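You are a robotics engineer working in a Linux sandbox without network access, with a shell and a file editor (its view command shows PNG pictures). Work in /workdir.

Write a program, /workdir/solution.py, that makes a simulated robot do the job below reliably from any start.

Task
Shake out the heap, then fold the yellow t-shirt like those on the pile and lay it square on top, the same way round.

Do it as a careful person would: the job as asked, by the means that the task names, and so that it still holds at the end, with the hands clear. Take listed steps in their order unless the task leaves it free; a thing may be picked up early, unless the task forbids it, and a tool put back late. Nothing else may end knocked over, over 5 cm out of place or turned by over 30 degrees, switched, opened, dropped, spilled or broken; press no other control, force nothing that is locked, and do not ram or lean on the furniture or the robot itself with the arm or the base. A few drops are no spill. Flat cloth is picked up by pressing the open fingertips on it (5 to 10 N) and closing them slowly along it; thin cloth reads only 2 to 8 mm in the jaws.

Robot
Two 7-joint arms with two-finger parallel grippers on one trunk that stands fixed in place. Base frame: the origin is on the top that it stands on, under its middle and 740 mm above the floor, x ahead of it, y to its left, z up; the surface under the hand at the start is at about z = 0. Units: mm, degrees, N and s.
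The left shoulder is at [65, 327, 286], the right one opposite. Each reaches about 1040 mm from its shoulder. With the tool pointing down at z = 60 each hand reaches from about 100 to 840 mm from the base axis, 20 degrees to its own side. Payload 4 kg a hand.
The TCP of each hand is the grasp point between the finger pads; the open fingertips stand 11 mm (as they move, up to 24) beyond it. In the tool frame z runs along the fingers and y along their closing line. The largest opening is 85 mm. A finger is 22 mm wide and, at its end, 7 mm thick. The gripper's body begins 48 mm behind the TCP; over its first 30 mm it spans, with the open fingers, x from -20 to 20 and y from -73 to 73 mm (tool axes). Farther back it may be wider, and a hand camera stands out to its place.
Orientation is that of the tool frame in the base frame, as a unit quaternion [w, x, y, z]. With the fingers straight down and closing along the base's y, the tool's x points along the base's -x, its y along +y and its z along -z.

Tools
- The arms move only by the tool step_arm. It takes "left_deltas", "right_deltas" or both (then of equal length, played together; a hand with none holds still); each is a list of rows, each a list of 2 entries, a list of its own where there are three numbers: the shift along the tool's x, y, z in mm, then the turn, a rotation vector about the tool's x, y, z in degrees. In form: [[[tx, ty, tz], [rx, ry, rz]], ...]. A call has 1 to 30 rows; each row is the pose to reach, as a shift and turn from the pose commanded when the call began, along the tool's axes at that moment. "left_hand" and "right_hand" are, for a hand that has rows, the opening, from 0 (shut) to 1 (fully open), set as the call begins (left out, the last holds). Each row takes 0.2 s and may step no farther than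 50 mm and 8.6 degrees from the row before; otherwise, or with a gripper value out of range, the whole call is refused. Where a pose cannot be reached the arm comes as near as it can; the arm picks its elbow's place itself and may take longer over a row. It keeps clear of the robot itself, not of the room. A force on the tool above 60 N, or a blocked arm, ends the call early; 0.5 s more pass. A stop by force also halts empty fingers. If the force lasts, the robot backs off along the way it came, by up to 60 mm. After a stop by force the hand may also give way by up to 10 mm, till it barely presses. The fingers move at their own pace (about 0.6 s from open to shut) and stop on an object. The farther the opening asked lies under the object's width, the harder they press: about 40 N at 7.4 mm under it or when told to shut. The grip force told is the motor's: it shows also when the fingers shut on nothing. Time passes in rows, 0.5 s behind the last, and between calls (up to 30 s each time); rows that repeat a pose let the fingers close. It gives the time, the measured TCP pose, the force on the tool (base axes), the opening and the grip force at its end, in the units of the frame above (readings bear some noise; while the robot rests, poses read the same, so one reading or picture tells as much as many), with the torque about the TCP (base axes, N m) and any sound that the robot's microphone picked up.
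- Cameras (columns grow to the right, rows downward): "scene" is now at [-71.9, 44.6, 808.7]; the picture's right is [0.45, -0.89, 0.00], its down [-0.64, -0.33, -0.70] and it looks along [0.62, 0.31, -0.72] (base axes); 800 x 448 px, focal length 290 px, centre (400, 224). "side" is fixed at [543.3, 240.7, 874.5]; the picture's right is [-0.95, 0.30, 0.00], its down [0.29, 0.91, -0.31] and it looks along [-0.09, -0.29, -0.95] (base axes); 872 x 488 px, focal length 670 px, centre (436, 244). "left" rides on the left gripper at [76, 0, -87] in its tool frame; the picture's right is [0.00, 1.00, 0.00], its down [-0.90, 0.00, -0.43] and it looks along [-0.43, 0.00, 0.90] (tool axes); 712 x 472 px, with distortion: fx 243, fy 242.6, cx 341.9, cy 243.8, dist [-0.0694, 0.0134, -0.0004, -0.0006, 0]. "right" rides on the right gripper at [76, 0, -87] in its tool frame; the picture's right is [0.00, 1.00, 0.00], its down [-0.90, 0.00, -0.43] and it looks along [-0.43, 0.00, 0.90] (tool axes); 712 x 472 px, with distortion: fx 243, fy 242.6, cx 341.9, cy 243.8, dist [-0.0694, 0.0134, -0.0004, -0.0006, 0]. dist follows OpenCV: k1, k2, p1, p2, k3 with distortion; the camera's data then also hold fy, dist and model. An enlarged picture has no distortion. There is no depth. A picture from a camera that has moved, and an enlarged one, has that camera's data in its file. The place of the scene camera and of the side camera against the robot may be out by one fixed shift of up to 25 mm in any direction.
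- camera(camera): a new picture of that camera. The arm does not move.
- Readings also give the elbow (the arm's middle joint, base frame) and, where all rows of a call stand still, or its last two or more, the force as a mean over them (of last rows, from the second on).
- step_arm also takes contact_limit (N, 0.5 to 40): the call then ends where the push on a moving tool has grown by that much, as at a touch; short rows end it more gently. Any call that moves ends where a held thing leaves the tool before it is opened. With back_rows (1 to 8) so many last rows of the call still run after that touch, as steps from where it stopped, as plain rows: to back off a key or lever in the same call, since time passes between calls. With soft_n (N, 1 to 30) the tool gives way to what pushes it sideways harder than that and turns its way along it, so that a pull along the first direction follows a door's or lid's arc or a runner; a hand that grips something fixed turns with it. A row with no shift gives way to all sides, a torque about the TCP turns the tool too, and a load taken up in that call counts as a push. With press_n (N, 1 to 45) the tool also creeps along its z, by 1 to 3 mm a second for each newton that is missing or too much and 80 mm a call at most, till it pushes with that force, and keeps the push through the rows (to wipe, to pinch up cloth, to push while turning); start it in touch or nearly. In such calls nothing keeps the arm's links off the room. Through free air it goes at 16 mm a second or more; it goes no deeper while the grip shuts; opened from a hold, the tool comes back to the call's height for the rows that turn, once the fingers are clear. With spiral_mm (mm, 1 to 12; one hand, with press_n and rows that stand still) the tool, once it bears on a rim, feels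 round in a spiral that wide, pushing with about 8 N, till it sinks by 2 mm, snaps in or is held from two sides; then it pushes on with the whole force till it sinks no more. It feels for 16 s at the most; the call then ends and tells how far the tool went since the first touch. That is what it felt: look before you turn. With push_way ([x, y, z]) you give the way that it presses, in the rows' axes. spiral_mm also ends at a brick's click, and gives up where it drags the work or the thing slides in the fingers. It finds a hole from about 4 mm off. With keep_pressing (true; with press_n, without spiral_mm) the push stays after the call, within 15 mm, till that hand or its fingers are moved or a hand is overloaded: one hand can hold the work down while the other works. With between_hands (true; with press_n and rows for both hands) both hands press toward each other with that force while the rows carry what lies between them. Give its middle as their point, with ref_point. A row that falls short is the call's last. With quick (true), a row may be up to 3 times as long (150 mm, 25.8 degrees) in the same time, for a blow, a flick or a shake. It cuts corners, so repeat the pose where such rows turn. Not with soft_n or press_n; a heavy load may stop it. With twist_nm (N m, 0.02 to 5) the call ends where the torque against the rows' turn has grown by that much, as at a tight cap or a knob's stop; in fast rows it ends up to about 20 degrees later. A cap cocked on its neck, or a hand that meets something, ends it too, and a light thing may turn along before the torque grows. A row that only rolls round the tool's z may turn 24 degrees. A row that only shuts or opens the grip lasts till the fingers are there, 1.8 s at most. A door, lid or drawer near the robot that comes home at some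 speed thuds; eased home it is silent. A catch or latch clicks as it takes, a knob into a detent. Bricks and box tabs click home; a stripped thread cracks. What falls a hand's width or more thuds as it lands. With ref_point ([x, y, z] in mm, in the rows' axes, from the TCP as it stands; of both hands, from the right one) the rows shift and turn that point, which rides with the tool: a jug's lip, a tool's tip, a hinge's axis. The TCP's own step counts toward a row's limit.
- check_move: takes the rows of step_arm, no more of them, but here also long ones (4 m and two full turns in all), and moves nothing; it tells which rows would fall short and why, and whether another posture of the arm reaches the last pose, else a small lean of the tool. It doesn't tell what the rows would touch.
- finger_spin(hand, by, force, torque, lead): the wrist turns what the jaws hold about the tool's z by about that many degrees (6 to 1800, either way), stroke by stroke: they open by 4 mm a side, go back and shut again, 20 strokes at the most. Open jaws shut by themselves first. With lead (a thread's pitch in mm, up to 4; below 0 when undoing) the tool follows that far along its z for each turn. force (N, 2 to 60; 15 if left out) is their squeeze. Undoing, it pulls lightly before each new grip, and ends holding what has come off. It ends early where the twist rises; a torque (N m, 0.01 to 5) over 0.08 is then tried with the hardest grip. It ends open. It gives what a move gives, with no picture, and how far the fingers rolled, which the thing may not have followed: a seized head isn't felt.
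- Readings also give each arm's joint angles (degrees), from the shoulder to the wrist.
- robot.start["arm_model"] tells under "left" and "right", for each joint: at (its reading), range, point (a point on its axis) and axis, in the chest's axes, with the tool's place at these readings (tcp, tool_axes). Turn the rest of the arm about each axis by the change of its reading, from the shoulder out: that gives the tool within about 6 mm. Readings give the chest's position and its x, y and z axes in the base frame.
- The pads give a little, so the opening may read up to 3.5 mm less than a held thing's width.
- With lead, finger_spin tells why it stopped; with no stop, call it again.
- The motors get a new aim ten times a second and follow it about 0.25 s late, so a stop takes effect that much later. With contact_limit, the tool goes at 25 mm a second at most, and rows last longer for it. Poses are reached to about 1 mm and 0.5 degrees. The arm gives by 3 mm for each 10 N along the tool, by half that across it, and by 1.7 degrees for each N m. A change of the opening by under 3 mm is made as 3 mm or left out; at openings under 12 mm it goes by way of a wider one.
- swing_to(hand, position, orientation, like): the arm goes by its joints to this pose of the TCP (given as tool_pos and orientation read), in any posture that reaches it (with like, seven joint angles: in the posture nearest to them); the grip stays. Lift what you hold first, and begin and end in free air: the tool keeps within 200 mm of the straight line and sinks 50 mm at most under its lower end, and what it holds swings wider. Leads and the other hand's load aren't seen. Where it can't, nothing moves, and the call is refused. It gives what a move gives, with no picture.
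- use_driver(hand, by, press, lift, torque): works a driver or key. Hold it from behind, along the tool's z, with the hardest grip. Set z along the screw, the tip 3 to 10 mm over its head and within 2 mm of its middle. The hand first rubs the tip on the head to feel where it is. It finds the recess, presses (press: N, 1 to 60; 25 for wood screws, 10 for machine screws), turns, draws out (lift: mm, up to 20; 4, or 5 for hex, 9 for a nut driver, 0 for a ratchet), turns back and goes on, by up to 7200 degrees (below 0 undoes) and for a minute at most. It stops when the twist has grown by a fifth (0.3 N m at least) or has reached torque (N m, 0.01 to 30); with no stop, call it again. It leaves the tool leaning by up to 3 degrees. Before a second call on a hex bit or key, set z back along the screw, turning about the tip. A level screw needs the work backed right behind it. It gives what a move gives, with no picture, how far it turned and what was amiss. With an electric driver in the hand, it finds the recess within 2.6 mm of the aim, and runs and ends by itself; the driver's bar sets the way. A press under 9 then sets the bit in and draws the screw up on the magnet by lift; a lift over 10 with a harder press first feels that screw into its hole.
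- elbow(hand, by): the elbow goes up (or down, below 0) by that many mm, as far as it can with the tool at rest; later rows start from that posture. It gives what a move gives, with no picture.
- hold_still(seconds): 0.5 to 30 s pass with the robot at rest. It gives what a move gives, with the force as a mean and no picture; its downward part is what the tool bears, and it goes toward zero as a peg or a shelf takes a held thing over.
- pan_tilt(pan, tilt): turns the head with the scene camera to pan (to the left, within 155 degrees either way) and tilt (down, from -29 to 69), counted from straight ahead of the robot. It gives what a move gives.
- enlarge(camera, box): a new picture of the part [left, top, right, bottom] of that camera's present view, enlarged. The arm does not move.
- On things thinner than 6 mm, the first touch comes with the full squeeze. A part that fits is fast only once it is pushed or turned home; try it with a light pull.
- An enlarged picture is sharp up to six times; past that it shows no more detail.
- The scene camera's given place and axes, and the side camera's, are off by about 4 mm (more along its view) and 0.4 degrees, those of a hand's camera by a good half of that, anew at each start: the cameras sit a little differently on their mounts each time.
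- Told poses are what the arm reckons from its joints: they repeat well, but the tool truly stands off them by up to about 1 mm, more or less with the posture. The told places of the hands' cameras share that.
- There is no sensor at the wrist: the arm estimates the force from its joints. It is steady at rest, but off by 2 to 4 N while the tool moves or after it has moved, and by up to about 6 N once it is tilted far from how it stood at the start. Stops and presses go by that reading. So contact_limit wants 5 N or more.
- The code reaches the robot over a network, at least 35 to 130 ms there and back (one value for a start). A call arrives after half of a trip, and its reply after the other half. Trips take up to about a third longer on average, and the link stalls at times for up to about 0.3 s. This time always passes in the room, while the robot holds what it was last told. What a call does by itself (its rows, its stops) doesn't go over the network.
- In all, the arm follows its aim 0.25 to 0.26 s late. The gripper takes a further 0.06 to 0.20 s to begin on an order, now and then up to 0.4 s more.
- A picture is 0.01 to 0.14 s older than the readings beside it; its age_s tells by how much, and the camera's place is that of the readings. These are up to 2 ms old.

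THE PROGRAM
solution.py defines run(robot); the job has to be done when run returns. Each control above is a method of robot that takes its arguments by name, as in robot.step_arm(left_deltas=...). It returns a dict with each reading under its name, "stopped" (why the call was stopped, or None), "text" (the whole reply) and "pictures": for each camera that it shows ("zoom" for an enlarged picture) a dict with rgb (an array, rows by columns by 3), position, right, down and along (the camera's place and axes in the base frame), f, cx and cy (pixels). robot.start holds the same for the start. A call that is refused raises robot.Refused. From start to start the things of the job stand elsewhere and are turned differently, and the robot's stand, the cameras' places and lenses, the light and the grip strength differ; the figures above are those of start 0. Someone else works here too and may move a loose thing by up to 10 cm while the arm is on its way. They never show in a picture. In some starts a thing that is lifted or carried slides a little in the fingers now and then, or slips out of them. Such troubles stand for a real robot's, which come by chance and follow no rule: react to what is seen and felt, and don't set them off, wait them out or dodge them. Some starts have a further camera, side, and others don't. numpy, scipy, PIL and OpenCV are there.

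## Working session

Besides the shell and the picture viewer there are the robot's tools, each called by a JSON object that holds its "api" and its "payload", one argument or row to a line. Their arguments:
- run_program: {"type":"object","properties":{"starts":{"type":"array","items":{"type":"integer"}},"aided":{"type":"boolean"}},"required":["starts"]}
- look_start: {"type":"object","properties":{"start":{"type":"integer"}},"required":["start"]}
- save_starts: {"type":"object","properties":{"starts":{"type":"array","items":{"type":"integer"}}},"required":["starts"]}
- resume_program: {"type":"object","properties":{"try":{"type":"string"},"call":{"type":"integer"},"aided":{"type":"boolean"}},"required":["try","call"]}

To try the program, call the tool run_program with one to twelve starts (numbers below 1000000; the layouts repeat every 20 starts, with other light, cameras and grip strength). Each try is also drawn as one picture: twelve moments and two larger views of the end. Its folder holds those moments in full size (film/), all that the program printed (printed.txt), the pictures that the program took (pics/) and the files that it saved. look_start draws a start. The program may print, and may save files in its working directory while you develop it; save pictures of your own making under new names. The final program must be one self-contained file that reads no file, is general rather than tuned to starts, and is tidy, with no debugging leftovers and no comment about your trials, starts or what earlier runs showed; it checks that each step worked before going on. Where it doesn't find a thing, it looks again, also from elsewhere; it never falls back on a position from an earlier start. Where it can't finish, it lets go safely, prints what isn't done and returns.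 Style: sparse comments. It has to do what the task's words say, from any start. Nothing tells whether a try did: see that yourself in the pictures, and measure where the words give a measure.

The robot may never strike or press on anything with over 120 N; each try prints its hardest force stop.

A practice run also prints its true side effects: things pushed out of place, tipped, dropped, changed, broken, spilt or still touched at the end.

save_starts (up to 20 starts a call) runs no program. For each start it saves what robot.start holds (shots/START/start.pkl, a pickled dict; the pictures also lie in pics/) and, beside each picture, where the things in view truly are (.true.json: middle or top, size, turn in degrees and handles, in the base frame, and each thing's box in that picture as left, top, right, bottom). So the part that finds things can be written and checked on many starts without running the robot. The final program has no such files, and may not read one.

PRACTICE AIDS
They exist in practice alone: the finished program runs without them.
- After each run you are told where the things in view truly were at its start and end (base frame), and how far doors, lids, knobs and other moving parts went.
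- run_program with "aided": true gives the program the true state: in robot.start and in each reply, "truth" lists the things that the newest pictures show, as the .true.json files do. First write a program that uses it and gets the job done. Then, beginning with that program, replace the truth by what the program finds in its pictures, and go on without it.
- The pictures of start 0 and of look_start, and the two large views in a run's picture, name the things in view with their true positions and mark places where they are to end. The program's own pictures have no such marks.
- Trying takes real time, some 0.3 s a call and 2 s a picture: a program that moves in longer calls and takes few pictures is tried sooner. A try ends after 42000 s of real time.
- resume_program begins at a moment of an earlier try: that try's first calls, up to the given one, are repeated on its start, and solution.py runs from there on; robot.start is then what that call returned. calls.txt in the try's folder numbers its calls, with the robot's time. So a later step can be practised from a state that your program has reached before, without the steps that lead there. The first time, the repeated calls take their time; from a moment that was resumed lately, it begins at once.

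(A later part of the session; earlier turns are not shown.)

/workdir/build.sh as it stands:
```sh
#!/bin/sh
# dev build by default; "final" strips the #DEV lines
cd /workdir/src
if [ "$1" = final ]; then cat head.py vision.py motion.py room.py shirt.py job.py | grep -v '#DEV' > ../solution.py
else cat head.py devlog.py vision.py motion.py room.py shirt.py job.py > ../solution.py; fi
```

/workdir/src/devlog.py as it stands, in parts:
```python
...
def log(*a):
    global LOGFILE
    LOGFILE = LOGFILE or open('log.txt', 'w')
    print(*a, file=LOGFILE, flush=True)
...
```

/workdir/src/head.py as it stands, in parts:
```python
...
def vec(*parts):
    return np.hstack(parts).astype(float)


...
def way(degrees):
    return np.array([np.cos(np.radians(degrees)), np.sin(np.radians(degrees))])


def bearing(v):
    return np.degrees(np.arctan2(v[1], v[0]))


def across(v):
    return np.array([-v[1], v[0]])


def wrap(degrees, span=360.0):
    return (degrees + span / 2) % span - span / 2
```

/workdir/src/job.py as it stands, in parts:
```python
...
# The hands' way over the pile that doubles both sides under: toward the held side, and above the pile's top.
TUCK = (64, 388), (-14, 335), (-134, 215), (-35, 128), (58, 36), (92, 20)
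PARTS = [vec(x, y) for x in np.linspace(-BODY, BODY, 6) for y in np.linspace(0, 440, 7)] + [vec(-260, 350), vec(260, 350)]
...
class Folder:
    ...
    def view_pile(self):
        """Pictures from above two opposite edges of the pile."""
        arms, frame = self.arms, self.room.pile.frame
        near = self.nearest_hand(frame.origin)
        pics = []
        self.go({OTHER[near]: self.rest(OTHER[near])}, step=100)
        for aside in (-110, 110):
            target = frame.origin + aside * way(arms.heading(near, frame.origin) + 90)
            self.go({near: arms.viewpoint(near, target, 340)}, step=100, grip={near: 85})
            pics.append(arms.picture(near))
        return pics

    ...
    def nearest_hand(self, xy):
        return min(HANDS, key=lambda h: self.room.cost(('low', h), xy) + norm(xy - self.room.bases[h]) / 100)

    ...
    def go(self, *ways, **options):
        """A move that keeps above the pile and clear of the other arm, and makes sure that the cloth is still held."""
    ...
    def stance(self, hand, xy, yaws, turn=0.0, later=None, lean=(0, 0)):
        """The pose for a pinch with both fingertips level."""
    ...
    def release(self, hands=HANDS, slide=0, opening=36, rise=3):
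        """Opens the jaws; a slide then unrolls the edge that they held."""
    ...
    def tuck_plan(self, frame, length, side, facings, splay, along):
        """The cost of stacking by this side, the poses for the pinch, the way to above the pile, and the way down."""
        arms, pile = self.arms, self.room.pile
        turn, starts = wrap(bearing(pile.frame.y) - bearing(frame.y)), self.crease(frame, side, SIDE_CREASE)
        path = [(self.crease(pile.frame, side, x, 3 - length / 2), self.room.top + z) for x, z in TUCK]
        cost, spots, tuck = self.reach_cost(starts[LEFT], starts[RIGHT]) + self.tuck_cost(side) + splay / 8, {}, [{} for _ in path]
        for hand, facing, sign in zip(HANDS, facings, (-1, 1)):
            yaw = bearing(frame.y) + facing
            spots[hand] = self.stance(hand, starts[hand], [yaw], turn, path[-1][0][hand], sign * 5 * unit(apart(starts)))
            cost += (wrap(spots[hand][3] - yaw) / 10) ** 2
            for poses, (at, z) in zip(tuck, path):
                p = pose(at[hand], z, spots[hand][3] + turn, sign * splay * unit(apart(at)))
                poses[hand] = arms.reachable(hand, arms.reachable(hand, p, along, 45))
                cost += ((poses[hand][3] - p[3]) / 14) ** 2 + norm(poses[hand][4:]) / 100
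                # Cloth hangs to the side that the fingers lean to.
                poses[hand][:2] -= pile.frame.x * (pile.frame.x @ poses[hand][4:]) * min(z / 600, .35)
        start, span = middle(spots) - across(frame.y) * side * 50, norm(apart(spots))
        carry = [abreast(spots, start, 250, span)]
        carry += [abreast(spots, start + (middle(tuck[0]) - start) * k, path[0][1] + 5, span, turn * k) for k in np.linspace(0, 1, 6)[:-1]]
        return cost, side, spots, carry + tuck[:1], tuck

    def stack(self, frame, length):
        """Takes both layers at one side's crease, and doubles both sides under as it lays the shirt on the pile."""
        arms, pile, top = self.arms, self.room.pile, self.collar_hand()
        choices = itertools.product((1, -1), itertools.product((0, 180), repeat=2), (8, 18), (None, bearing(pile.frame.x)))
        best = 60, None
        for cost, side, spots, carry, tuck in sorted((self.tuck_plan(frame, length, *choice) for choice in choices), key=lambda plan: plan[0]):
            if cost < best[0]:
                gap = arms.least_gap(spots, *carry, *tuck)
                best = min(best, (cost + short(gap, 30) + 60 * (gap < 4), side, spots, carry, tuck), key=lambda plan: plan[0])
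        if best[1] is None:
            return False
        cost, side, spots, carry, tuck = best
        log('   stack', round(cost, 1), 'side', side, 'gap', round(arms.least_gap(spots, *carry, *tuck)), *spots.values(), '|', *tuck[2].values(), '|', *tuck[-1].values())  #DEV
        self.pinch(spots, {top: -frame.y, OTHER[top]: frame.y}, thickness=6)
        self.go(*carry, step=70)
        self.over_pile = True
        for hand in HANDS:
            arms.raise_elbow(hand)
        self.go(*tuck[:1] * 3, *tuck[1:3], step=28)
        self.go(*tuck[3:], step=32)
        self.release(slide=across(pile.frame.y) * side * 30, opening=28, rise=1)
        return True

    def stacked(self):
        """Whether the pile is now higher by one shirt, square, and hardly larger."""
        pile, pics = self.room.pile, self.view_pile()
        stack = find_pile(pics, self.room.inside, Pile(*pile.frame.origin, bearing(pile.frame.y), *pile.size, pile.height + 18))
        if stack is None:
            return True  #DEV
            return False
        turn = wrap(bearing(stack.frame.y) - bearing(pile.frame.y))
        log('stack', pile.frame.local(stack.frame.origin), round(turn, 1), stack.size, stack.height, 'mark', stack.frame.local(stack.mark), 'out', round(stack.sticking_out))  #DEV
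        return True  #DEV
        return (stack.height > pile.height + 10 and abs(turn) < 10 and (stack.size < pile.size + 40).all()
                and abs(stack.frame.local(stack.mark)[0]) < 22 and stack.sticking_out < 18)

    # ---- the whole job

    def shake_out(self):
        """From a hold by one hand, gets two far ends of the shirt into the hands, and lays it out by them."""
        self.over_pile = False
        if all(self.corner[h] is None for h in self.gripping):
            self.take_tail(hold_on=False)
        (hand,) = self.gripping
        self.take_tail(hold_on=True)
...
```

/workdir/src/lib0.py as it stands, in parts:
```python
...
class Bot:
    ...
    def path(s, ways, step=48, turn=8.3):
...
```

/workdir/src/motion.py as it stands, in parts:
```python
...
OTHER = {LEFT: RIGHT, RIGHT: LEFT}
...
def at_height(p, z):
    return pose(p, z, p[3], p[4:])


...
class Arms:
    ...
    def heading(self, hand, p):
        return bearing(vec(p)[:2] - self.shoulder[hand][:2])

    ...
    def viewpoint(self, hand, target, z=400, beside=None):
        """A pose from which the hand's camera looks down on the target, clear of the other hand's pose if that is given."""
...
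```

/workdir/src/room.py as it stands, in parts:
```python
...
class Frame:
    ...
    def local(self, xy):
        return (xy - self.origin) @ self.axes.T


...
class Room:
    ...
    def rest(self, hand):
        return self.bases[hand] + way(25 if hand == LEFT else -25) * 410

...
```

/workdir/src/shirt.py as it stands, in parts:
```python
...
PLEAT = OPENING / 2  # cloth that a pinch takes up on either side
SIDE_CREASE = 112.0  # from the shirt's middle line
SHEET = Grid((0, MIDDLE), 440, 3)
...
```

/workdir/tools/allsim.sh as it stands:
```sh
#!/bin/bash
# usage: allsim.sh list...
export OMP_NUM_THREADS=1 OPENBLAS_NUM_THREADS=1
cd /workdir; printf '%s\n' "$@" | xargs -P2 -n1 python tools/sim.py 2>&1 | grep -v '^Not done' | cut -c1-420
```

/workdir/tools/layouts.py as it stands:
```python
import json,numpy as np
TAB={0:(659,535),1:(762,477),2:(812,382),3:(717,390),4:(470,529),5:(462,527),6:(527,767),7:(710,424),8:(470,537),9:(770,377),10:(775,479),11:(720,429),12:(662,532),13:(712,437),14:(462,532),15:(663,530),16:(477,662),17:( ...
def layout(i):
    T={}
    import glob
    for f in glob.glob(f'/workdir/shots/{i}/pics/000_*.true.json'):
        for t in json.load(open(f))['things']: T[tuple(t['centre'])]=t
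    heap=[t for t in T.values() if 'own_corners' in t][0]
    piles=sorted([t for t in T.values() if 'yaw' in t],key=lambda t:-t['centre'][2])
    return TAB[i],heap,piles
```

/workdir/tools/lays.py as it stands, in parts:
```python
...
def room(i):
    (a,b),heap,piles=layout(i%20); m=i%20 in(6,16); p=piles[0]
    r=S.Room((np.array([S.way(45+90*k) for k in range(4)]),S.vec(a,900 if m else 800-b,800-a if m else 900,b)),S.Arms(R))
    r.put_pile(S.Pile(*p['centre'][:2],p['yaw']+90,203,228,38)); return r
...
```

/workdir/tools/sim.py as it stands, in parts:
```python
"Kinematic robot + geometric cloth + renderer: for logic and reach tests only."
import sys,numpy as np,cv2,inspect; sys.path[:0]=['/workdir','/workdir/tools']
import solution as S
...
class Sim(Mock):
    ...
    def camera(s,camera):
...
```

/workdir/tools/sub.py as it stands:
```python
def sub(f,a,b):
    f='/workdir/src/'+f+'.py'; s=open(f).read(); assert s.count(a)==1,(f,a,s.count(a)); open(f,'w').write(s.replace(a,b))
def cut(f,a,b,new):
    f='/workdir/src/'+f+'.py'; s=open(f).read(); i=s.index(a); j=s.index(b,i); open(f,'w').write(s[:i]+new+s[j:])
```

View /tmp/s.png

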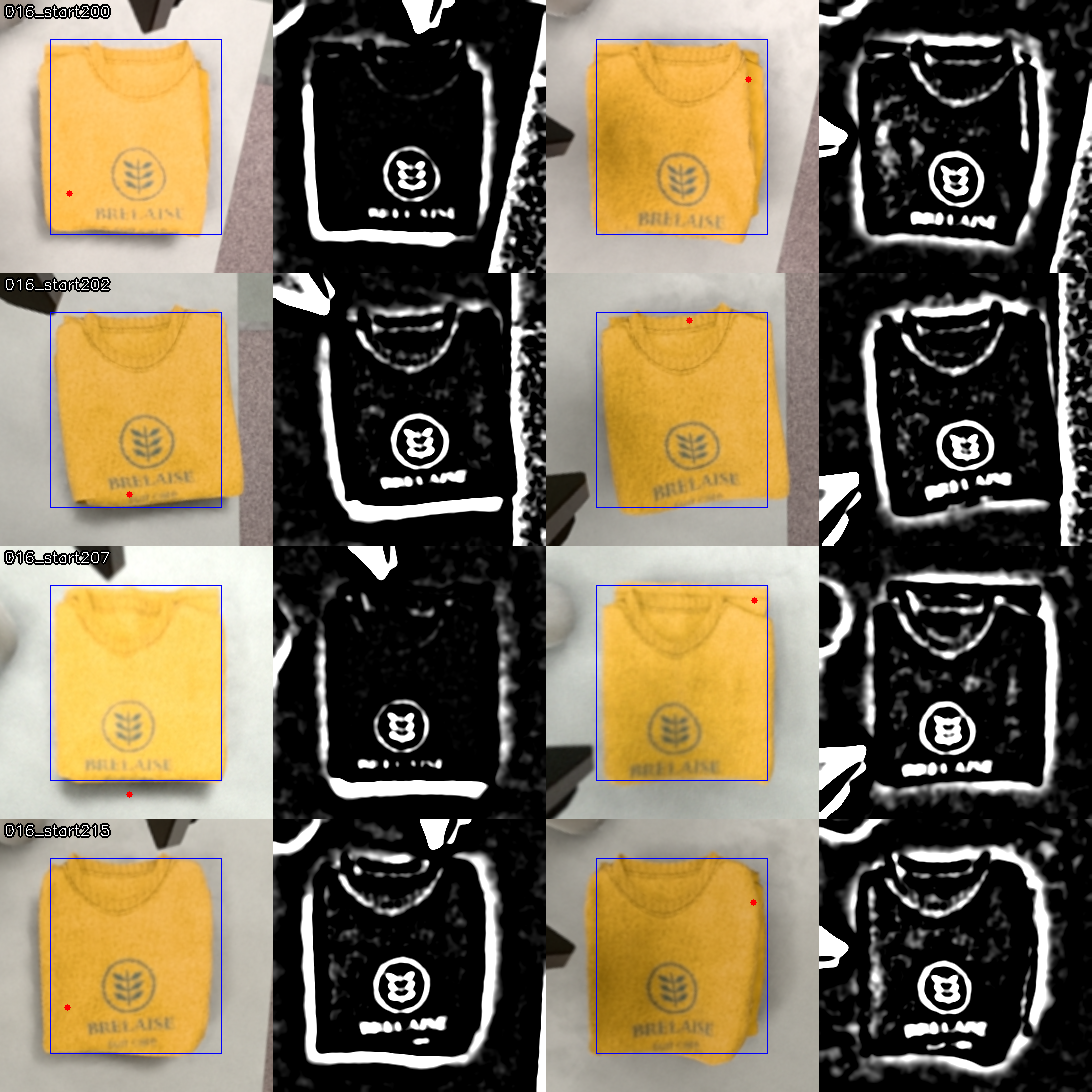

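```bash
cd /workdir; python - <<'E'
import sys; sys.path[:0]=['/workdir/tools']
from sub import *
sub('job',"TUCK = (64, 388), (-14, 335), (-134, 215), (-35, 128), (58, 36), (92, 20)","TUCK = (84, 396), (3, 335), (-121, 212), (-45, 128), (48, 36), (82, 20)")
sub('shirt',"SIDE_CREASE = 112.0","SIDE_CREASE = 104.0")
sub('job',"x, 3 - length / 2)","x, 5 - length / 2)")
sub('job',"""            target = frame.origin + aside * way(arms.heading(near, frame.origin) + 90)
            self.go({near: arms.viewpoint(near, target, 340)}, step=100, grip={near: 85})
""","""            self.go({near: arms.viewpoint(near, frame(aside, 0), 340)}, step=100, grip={near: 85})
""")
sub('job','''"""Pictures from above two opposite edges of the pile."""''','''"""Pictures from above the pile's two sides."""''')
sub('job',"""        self.release(slide=across(pile.frame.y) * side * 30, opening=28, rise=1)
        return True
""",'''        self.release(slide=across(pile.frame.y) * side * 30, opening=28, rise=1)
        self.pat()
        return True

    def pat(self):
        """Presses down the two corners at which the creases cross."""
        arms, frame = self.arms, self.room.pile.frame
        hand = self.nearest_hand(frame(0, -80))
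        self.go({OTHER[hand]: self.rest(OTHER[hand])}, step=100)
        for x in (-82, 82):
            spot = at_height(self.stance(hand, frame(x, -85), bearing(frame.x) + vec(0, 180)), self.room.top + 14)
            self.go({hand: at_height(spot, self.room.top + 80)}, step=70, grip={hand: 30})
            arms.robot.camera(camera=hand)  #DEV
            self.go({hand: spot}, {hand: spot}, step=25)
            self.go({hand: at_height(spot, self.room.top + 80)})
''')
cut('job',"        if stack is None:\n            return True  #DEV","    # ---- the whole job",'''        if stack is None:
            log('stack none')  #DEV
            return False
        turn, offset = wrap(bearing(stack.frame.y) - bearing(pile.frame.y)), pile.frame.local(stack.frame.origin)
        log('stack', offset, round(turn, 1), stack.size, stack.height, 'mark', stack.frame.local(stack.mark), 'out', round(stack.sticking_out))  #DEV
        return (stack.height > self.room.top + 4 and abs(turn) < 10 and (stack.size < pile.size + 31).all() and np.abs(offset).max() < 22
                and abs(stack.frame.local(stack.mark)[0]) < 28 and stack.sticking_out < 18)

''')
E
./build.sh; cat tools/sim.py | head -150; time tools/allsim.sh 0 1 2 3 4 5 6 7 8 9 10 11 12 13 14 15 16 17 18 19
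```

```text
"Kinematic robot + geometric cloth + renderer: for logic and reach tests only."
import sys,numpy as np,cv2,inspect; sys.path[:0]=['/workdir','/workdir/tools']
import solution as S
from mock import Mock,Refused,Rot
from layouts import layout
class Sim(Mock):
    def __init__(s,i,slips=()):
        super().__init__(i%20); s.rng=np.random.default_rng(i); s.slips=list(slips); s.start.pop('truth')
        (a,b),heap,piles=layout(i%20); m=i%20 in(6,16)
        s.N=np.array([S.way(45+90*k) for k in range(4)]); s.o=S.vec(a,900 if m else 800-b,800-a if m else 900,b)
        p=piles[0]; s.pile=S.Pile(*p['centre'][:2],p['yaw']+90,202,230,36); s.top=41
        r=11.; gx,gy=np.meshgrid(np.arange(-26,26),np.arange(0,44)); cells=[(x,y) for x,y in zip(gx.ravel(),gy.ravel()) if cv2.pointPolygonTest(S.OUTLINE.astype(np.float32),(float((x+.5)*r),float((y+.5)*r)),False)>0]
        idx={}; s.Q=np.array([[idx.setdefault((x+i_,y+j),len(idx)) for i_,j in((0,0),(1,0),(1,1),(0,1))] for x,y in cells])
        s.M=np.array(list(idx),float)*r; c=s.M[s.Q].mean(1); s.ink=(np.abs(c[:,0])<45)&(c[:,1]>255)&(c[:,1]<345)&(np.arange(len(c))%2==0)
        ang=s.rng.uniform(0,6.3); R=np.array([[np.cos(ang),np.sin(ang)],[-np.sin(ang),np.cos(ang)]]); P=(s.M-s.rng.uniform((-100,120),(100,350)))@R
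        tri=lambda v,w:np.abs((v+w)%(4*w)-2*w)-w
        Z=tri(P,95); Z*=(np.abs(Z).max(1)/(S.norm(Z)+1e-6)*(.85+.25*np.sin(3*np.arctan2(Z[:,1],Z[:,0]))))[:,None]; s.X=np.c_[Z+heap['centre'][:2],np.full(len(P),30.)]; s.layer=s.rng.random(len(P)); s.held={}; s.heap=True; s.film=[]; s.chain=None; s.face=1; s.packet=False; s.done=False
        s.base={c:s.start['pictures'][c] for c in('scene','left','right')}; s.rays={}; s.mingap=999; s.maxsw=0
    def tipframe(s,h):
        p,R,_,_=s.A[h].fk(s.q[h]); return p+R[:,2]*24,R
    def cloth(s):
        if not s.held or s.packet: return
        hs=[h for h in S.HANDS if h in s.held]; t=np.array([s.tipframe(h)[0] for h in hs]); m=np.array([s.held[h] for h in hs]); head=t.mean(0)
        if s.chain is None:
            if t[:,2].min()<115: return
            if len(hs)==1:
                d=s.M-m[0]; s.r=S.norm(d); tail=s.r.argmax()
                if abs(m[0,0])>200 and s.rng.random()<.25: tail=S.norm(s.M-(-np.sign(m[0,0])*275,371)).argmin()
                s.r=np.minimum(s.r,s.r[tail]-.3*S.norm(s.M-s.M[tail])).clip(0); b=d@S.across(S.unit(d[tail])); s.lat=55*np.sin(b/90)*np.minimum(1,(s.r[tail]+20-s.r)/110)*np.minimum(1,s.r/150+.1); s.flap=np.ones(len(d)); s.r*=.97
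            else:
                hung=S.hanging(*m); x,y=hung.local(s.M).T; s.r=np.abs(x)-19; s.lat=y; s.flap=np.sign(x+1e-6); s.sense=hung.sense
            away=S.unit((s.X[s.r.argmax()]-head)[:2]); s.chain=head+np.arange(0,s.r.max()+20,10)[:,None]*S.vec(away,0)
        C=s.chain; old=C[0].copy()
        for k in np.linspace(0,1,8)[1:]:
            C[0]=old+(head-old)*k
            for j in range(1,len(C)):
                z=max(C[j-1,2]-10,2); h=np.sqrt(max(100-(C[j-1,2]-z)**2,0)); v=C[j,:2]-C[j-1,:2]
                if S.norm(v)<1e-3: v=(old-head)[:2]+1e-6
                if len(hs)==2: n=S.across(S.unit((t[0]-t[1])[:2])); v=n*(np.sign(v@n) or 1)
                C[j]=S.vec(C[j-1,:2]+S.unit(v)*h,z)
        if len(hs)==2 and head[2]<60:
            n=S.across(S.unit((t[0]-t[1])[:2])); n*=np.sign((C[-1]-head)[:2]@n); C[:]=S.vec(head[:2],2)+np.arange(len(C))[:,None]*10*S.vec(n,0)
        tr=S.unit((C[-1]-C[0])[:2]+1e-6); U=S.unit((t[0]-t[1])[:2]) if len(hs)==2 else S.across(tr)
        s.X=np.stack([np.interp(s.r,np.arange(len(C))*10,C[:,j]) for j in range(3)],1)+s.lat[:,None]*S.vec(U,0)+np.minimum(s.r,0)[:,None]*S.vec(tr,0); s.heap=False
        s.layer=s.flap*(s.sense*np.sign(S.across(tr)@U)*s.face) if len(hs)==2 else s.rng.random(len(s.M))
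    def close(s,h,w):
        t,R=s.tipframe(h); loc=(s.X-t)@R
        ids=np.flatnonzero((np.abs(loc[:,0])<13)&(np.abs(loc[:,1])<w/2+2)&(loc[:,2]<(70 if s.heap else 16))&(loc[:,2]>-30))
        if not len(ids): s.w[h]=0.; S.log('      mock miss',h,t); return
        s.packet='stack' in [f.function for f in inspect.stack()]
        ids=ids[s.layer[ids]>=s.layer[ids].max()-1e-6]; n=ids[S.norm(loc[ids,:2]).argmin()]
        s.held[h]=S.vec(s.rng.choice([-1,1])*s.rng.uniform(20,100),s.rng.uniform(60,160)) if s.heap else s.M[n]; s.w[h]=4.; s.chain=None
        P=s.X[s.Q[(s.Q==n).any(1)][0]]; s.face=np.sign(np.cross(P[2]-P[0],P[3]-P[1])[2]) or 1
        if 'take_tail' in [f.function for f in inspect.stack()]:
            c=S.OUTLINE[S.norm(S.OUTLINE-s.held[h]).argmin()]; s.held[h]=c+S.unit(S.vec(0,238)-c)*25
        S.log('      mock grip',h,s.held[h],len(ids),'face',s.face)
    def drop(s,h):
        if s.held.pop(h,None) is None: return
        s.chain=None
        if s.packet:
            s.packet=False; s.held={}; t=s.tipframe(h)[0]; tri=lambda v,w:np.abs((v-w)%(4*w)-2*w)-w
            if s.pile.distance(t[:2])<30 and t[2]<100: s.X=np.c_[s.pile.frame.place(np.c_[tri(s.M[:,0],103),np.abs(s.M[:,1]-238)-119]),np.full(len(s.M),56.)]; s.layer=(s.M[:,1]>238)+2.*(np.abs(s.M[:,0])<103); s.done=True; s.top=63
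        elif not s.held and s.X[:,2].max()>20:
            z=s.X[:,2]; s.X[:,:2]+=np.c_[np.sin(z/37),np.cos(z/29)]*np.minimum(z-2,45)[:,None]; s.X[:,2]=np.minimum(z,12)
    def taut(s):
        if len(s.held)<2 or s.packet: return -1e9
        return S.norm(s.tipframe('left')[0]-s.tipframe('right')[0])-S.norm(s.held['left']-s.held['right'])
    def elbow(s,hand,by):
        a=s.A[hand]; q=s.q[hand]; p,R,P,_=a.fk(q); z0=P[3][2]
        for _ in range(60):
            t,M,P,A=a.fk(q); n=np.linalg.svd(np.vstack([np.cross(A,t-P).T,300*A.T]))[2][-1]
            c=[a.ik(p,Rot.from_matrix(R),q+k*.04*n) for k in(1,-1)]; c=[x for x,e in c if e<1.5]
            best=max(c+[q],key=lambda x:a.fk(x)[2][3][2])
            if best is q or a.fk(best)[2][3][2]>z0+by: break
            q=best
        s.t+=1+np.degrees(np.abs(q-s.q[hand])).max()/40; s.q[hand]=q; return s.read()
    def step_arm(s,**kw):
        hs=[h for h in s.A if h+'_deltas' in kw]; n=len(kw[hs[0]+'_deltas']); assert 1<=n<=30
        k=3 if kw.get('quick') else 1; txt=''; stop=None
        assert not(kw.get('quick') and ('press_n' in kw or 'contact_limit' in kw))
        base={h:s.A[h].fk(s.q[h])[:2] for h in hs}; prev={h:(np.zeros(3),Rot.identity()) for h in hs}; shut=[]
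        for h in s.A:
            if h+'_hand' in kw:
                assert h in hs and 0<=kw[h+'_hand']<=1
                if kw[h+'_hand']==0: shut.append(h)
                else: s.w[h]=85*kw[h+'_hand']; s.drop(h)
        for h in shut:
            if h not in s.held: s.close(h,s.w[h])
        for i in range(n):
            dt=.2
            for h in hs:
                t,r=kw[h+'_deltas'][i]; t=np.array(t); r=Rot.from_rotvec(r,degrees=True); d=np.linalg.norm(t-prev[h][0])
                if d>50*k or np.degrees((prev[h][1].inv()*r).magnitude())>8.6*k: s.bad.append((round(s.t),'REFUSED')); raise Refused(f'row {i} {d} {np.degrees((prev[h][1].inv()*r).magnitude())}')
                if 'contact_limit' in kw: dt=max(dt,d/25)
                prev[h]=(t,r); p,R=base[h]; q0=s.q[h].copy()
                q,e=s.A[h].ik(p+R@t,Rot.from_matrix(R)*r,q0); dq=np.degrees(np.abs(q-q0)).max(); dt=max(dt,dq/60); s.q[h]=q; s.maxsw=max(s.maxsw,abs(np.degrees(q[2])))
                if dq>18 and 'fast' not in txt: txt+=f'\n{h} fast {dq:.0f}'
                if e>3 and 'short' not in txt: txt+=f'\n{h} short row {i} by {e:.0f} q {np.degrees(q).round()}'
                tip=s.tipframe(h)[0]
                if s.pile.distance(tip[:2])<14 and tip[2]<40 or tip[2]<-6: txt+=f'\n{h} HITS at {tip}'
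            s.cloth(); s.t+=dt
            d,m=s.sep(); s.mingap=min(s.mingap,d)
            if (d<0 or m<0) and 'close' not in txt: txt+=f'\nrow {i} close: arms {d:.0f} mast {m:.0f}'
            if 'contact_limit' in kw and s.taut()>-5: stop='touch'; break
            if 'contact_limit' in kw and len(hs)==1 and not s.held and s.w[hs[0]]==0 and s.pile.distance(s.tipframe(hs[0])[0][:2])<0 and s.tipframe(hs[0])[0][2]<41:
                h=hs[0]; p,R=s.A[h].fk(s.q[h])[:2]; s.q[h],_=s.A[h].ik(S.vec(p[:2],65),Rot.from_matrix(R),s.q[h]); stop='touch'; txt=''; break
            if s.taut()>60: txt+=f'\nTORN {s.taut():.0f}'; s.drop('left'); s.w['left']=0.
            if s.slips and s.t>s.slips[0] and s.held: s.slips.pop(0); h=s.rng.choice(list(s.held)); s.drop(h); s.w[h]=0.; stop='left the tool'; break
        if txt: s.bad.append((round(s.t),txt))
        s.t+=.5; L=s.read(txt); L['stopped']=stop
        return L
    def render(s,pic,cam):
        H,W=pic['rgb'].shape[:2]
        if cam not in s.rays:
            uv=np.stack(np.meshgrid(np.arange(W)+.5,np.arange(H)+.5),-1).reshape(-1,1,2).astype(np.float32)
            K=np.array([[pic['f'],0,pic['cx']],[0,pic.get('fy',pic['f']),pic['cy']],[0,0,1]]); s.rays[cam]=cv2.undistortPoints(uv,K,np.array([0]*5 if pic.get('dist') is None else pic['dist'],float)).reshape(H,W,2)
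        r=s.rays[cam]; C=np.array(pic['position']); D=r[...,:1]*pic['right']+r[...,1:]*pic['down']+pic['along']; at=lambda z:C[:2]+D[...,:2]*((z-C[2])/np.minimum(D[...,2:],-1e-3))
        im=np.where(((s.o-at(0)@s.N.T).min(-1)>0)[...,None],[200,203,200],s.rng.normal(0,12,(H,W,1))+[150,125,130]).clip(0,255).astype(np.uint8)
        for z in(8,22,36): im[s.pile.distance(at(z))<0]=(235,175,40)
        l=s.pile.frame.local(at(36)); im[(S.norm(l-(0,-50))<32)&(np.sin(l[...,0]/3)>0)]=(150,140,100)
        u,v=S.project(pic,s.X); P=s.X[s.Q]; nrm=np.cross(P[:,2]-P[:,0],P[:,3]-P[:,1]); front=((C-P[:,0])*nrm).sum(1)>0
        for j in np.argsort(np.maximum(P[:,:,2].mean(1)-14,0)*1e3+s.layer[s.Q].mean(1)):
            q=s.Q[j]
            if u[q].min()<-2000: continue
            cv2.fillConvexPoly(im,(np.c_[u[q]-.5,v[q]-.5]*8).astype(np.int32),(130,130,110) if front[j] and s.ink[j] else (240,180,42) if front[j] else (236,176,40),8,3)
        im[S.covered(pic)>0]=30; return cv2.GaussianBlur(im,(0,0),.7)
    def camera(s,camera):
        pic=dict(s.base[camera])
        for k in('position','right','down','along'): pic[k]=np.array(pic[k],float)
        if camera!='scene':
            p,R,_,_=s.A[camera].fk(s.q[camera]); pic.update(position=p+R@[76,0,-87],right=R@[0,1,0],down=R@[-.903,0,-.43],along=R@[-.43,0,.903])
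        pic['rgb']=s.render(pic,camera)
        if not s.film or s.film[-1][0]!=round(s.t):
            top=dict(position=S.vec(380,100,1500),right=S.vec(0,-1,0),down=S.vec(-1,0,0),along=S.vec(0,0,-1),f=380,cx=150,cy=130,rgb=np.zeros((260,300,3),np.uint8)); s.film.append((round(s.t),s.render(top,'top')[...,::-1]))
        return {'pictures':{camera:pic},'text':''}
if __name__=='__main__':
    import os,traceback,time; from sheet import sheet
    cv2.setNumThreads(1)
    for a in sys.argv[1:]:
        i,*slips=map(int,a.split(',')); os.makedirs(f'/tmp/m{i}',exist_ok=True); os.chdir(f'/tmp/m{i}'); S.LOGFILE=None; S.DUMPS[0]=0; S.SNAP=False; m=Sim(i,slips); t0=time.time()
        try: S.run(m)
        except Exception: traceback.print_exc(limit=-4)
        cv2.imwrite('film.png',sheet([f for _,f in m.film],6,300,[t for t,_ in m.film]))
        print(i,'DONE' if m.done else 'no','t',round(m.t),'cpu',round(time.time()-t0),'gap',round(m.mingap),'sw',round(m.maxsw),[x.strip() for x in open('log.txt') if 'LOST' in x],str(m.bad)[:300],flush=True)
1 DONE t 229 cpu 14 gap 49 sw 55 [] []
0 no t 427 cpu 23 gap 44 sw 73 ['LOST the cloth slipped out', 'LOST the cloth slipped out'] [(211, '\nTORN 63'), (216, '\nleft fast 21'), (227, '\nright fast 23'), (296, '\nTORN 61'), (393, '\nleft fast 18')]
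2 DONE t 164 cpu 11 gap 51 sw 109 [] [(160, '\nleft fast 19'), (161, '\nleft fast 24')]
3 DONE t 177 cpu 12 gap 51 sw 52 [] [(25, '\nright fast 19')]
4 DONE t 172 cpu 12 gap 33 sw 65 [] [(31, '\nright fast 23'), (158, '\nrow 2 close: arms 272 mast -4')]
6 DONE t 176 cpu 12 gap 51 sw 120 [] [(29, '\nright fast 42'), (30, '\nright fast 33'), (138, '\nleft fast 19')]
5 DONE t 276 cpu 17 gap 28 sw 133 [] [(31, '\nright fast 25'), (121, '\nright fast 19'), (124, '\nright fast 27'), (252, '\nrow 14 close: arms 67 mast -15'), (254, '\nrow 0 close: arms 77 mast -6'), (261, '\nrow 3 close: arms 316 mast -4'), (275, '\nleft fast 20')]
7 DONE t 164 cpu 12 gap 51 sw 52 [] [(25, '\nright fast 21')]
8 DONE t 207 cpu 14 gap 22 sw 160 [] [(30, '\nright fast 19')]
9 DONE t 171 cpu 12 gap 51 sw 52 [] [(25, '\nright fast 21')]
10 DONE t 176 cpu 12 gap 51 sw 74 [] [(31, '\nright fast 31')]
11 DONE t 175 cpu 12 gap 60 sw 47 [] [(25, '\nright fast 21')]
12 DONE t 233 cpu 15 gap 45 sw 67 [] []
13 DONE t 177 cpu 12 gap 51 sw 64 [] [(25, '\nright fast 19')]
14 DONE t 178 cpu 12 gap 38 sw 78 [] [(30, '\nright fast 19'), (155, '\nrow 10 close: arms 73 mast -10'), (155, '\nrow 0 close: arms 70 mast -11'), (157, '\nrow 0 close: arms 70 mast -36'), (159, '\nrow 0 close: arms 216 mast -4'), (162, '\nrow 0 close: arms 322 mast -11'), (177, '\nleft fast 21')]
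15 DONE t 241 cpu 15 gap 51 sw 55 [] []
17 DONE t 175 cpu 12 gap 30 sw 152 [] [(30, '\nright fast 18'), (152, '\nleft fast 19\nrow 16 close: arms 74 mast -8'), (152, '\nrow 0 close: arms 71 mast -8'), (154, '\nrow 0 close: arms 71 mast -36\nleft fast 23'), (156, '\nrow 0 close: arms 215 mast -13'), (159, '\nrow 0 close: arms 322 mast -16'), (165, '\nrow 3 close: arms 328 mast
16 no t 404 cpu 27 gap 30 sw 89 [] [(86, '\nright fast 30'), (106, '\nright fast 18'), (120, '\nright fast 19')]
18 DONE t 176 cpu 12 gap 64 sw 68 [] [(31, '\nright fast 27')]
19 DONE t 165 cpu 12 gap 68 sw 70 [] []
real	2m30.286s
user	4m47.671s
sys	0m3.423s
```

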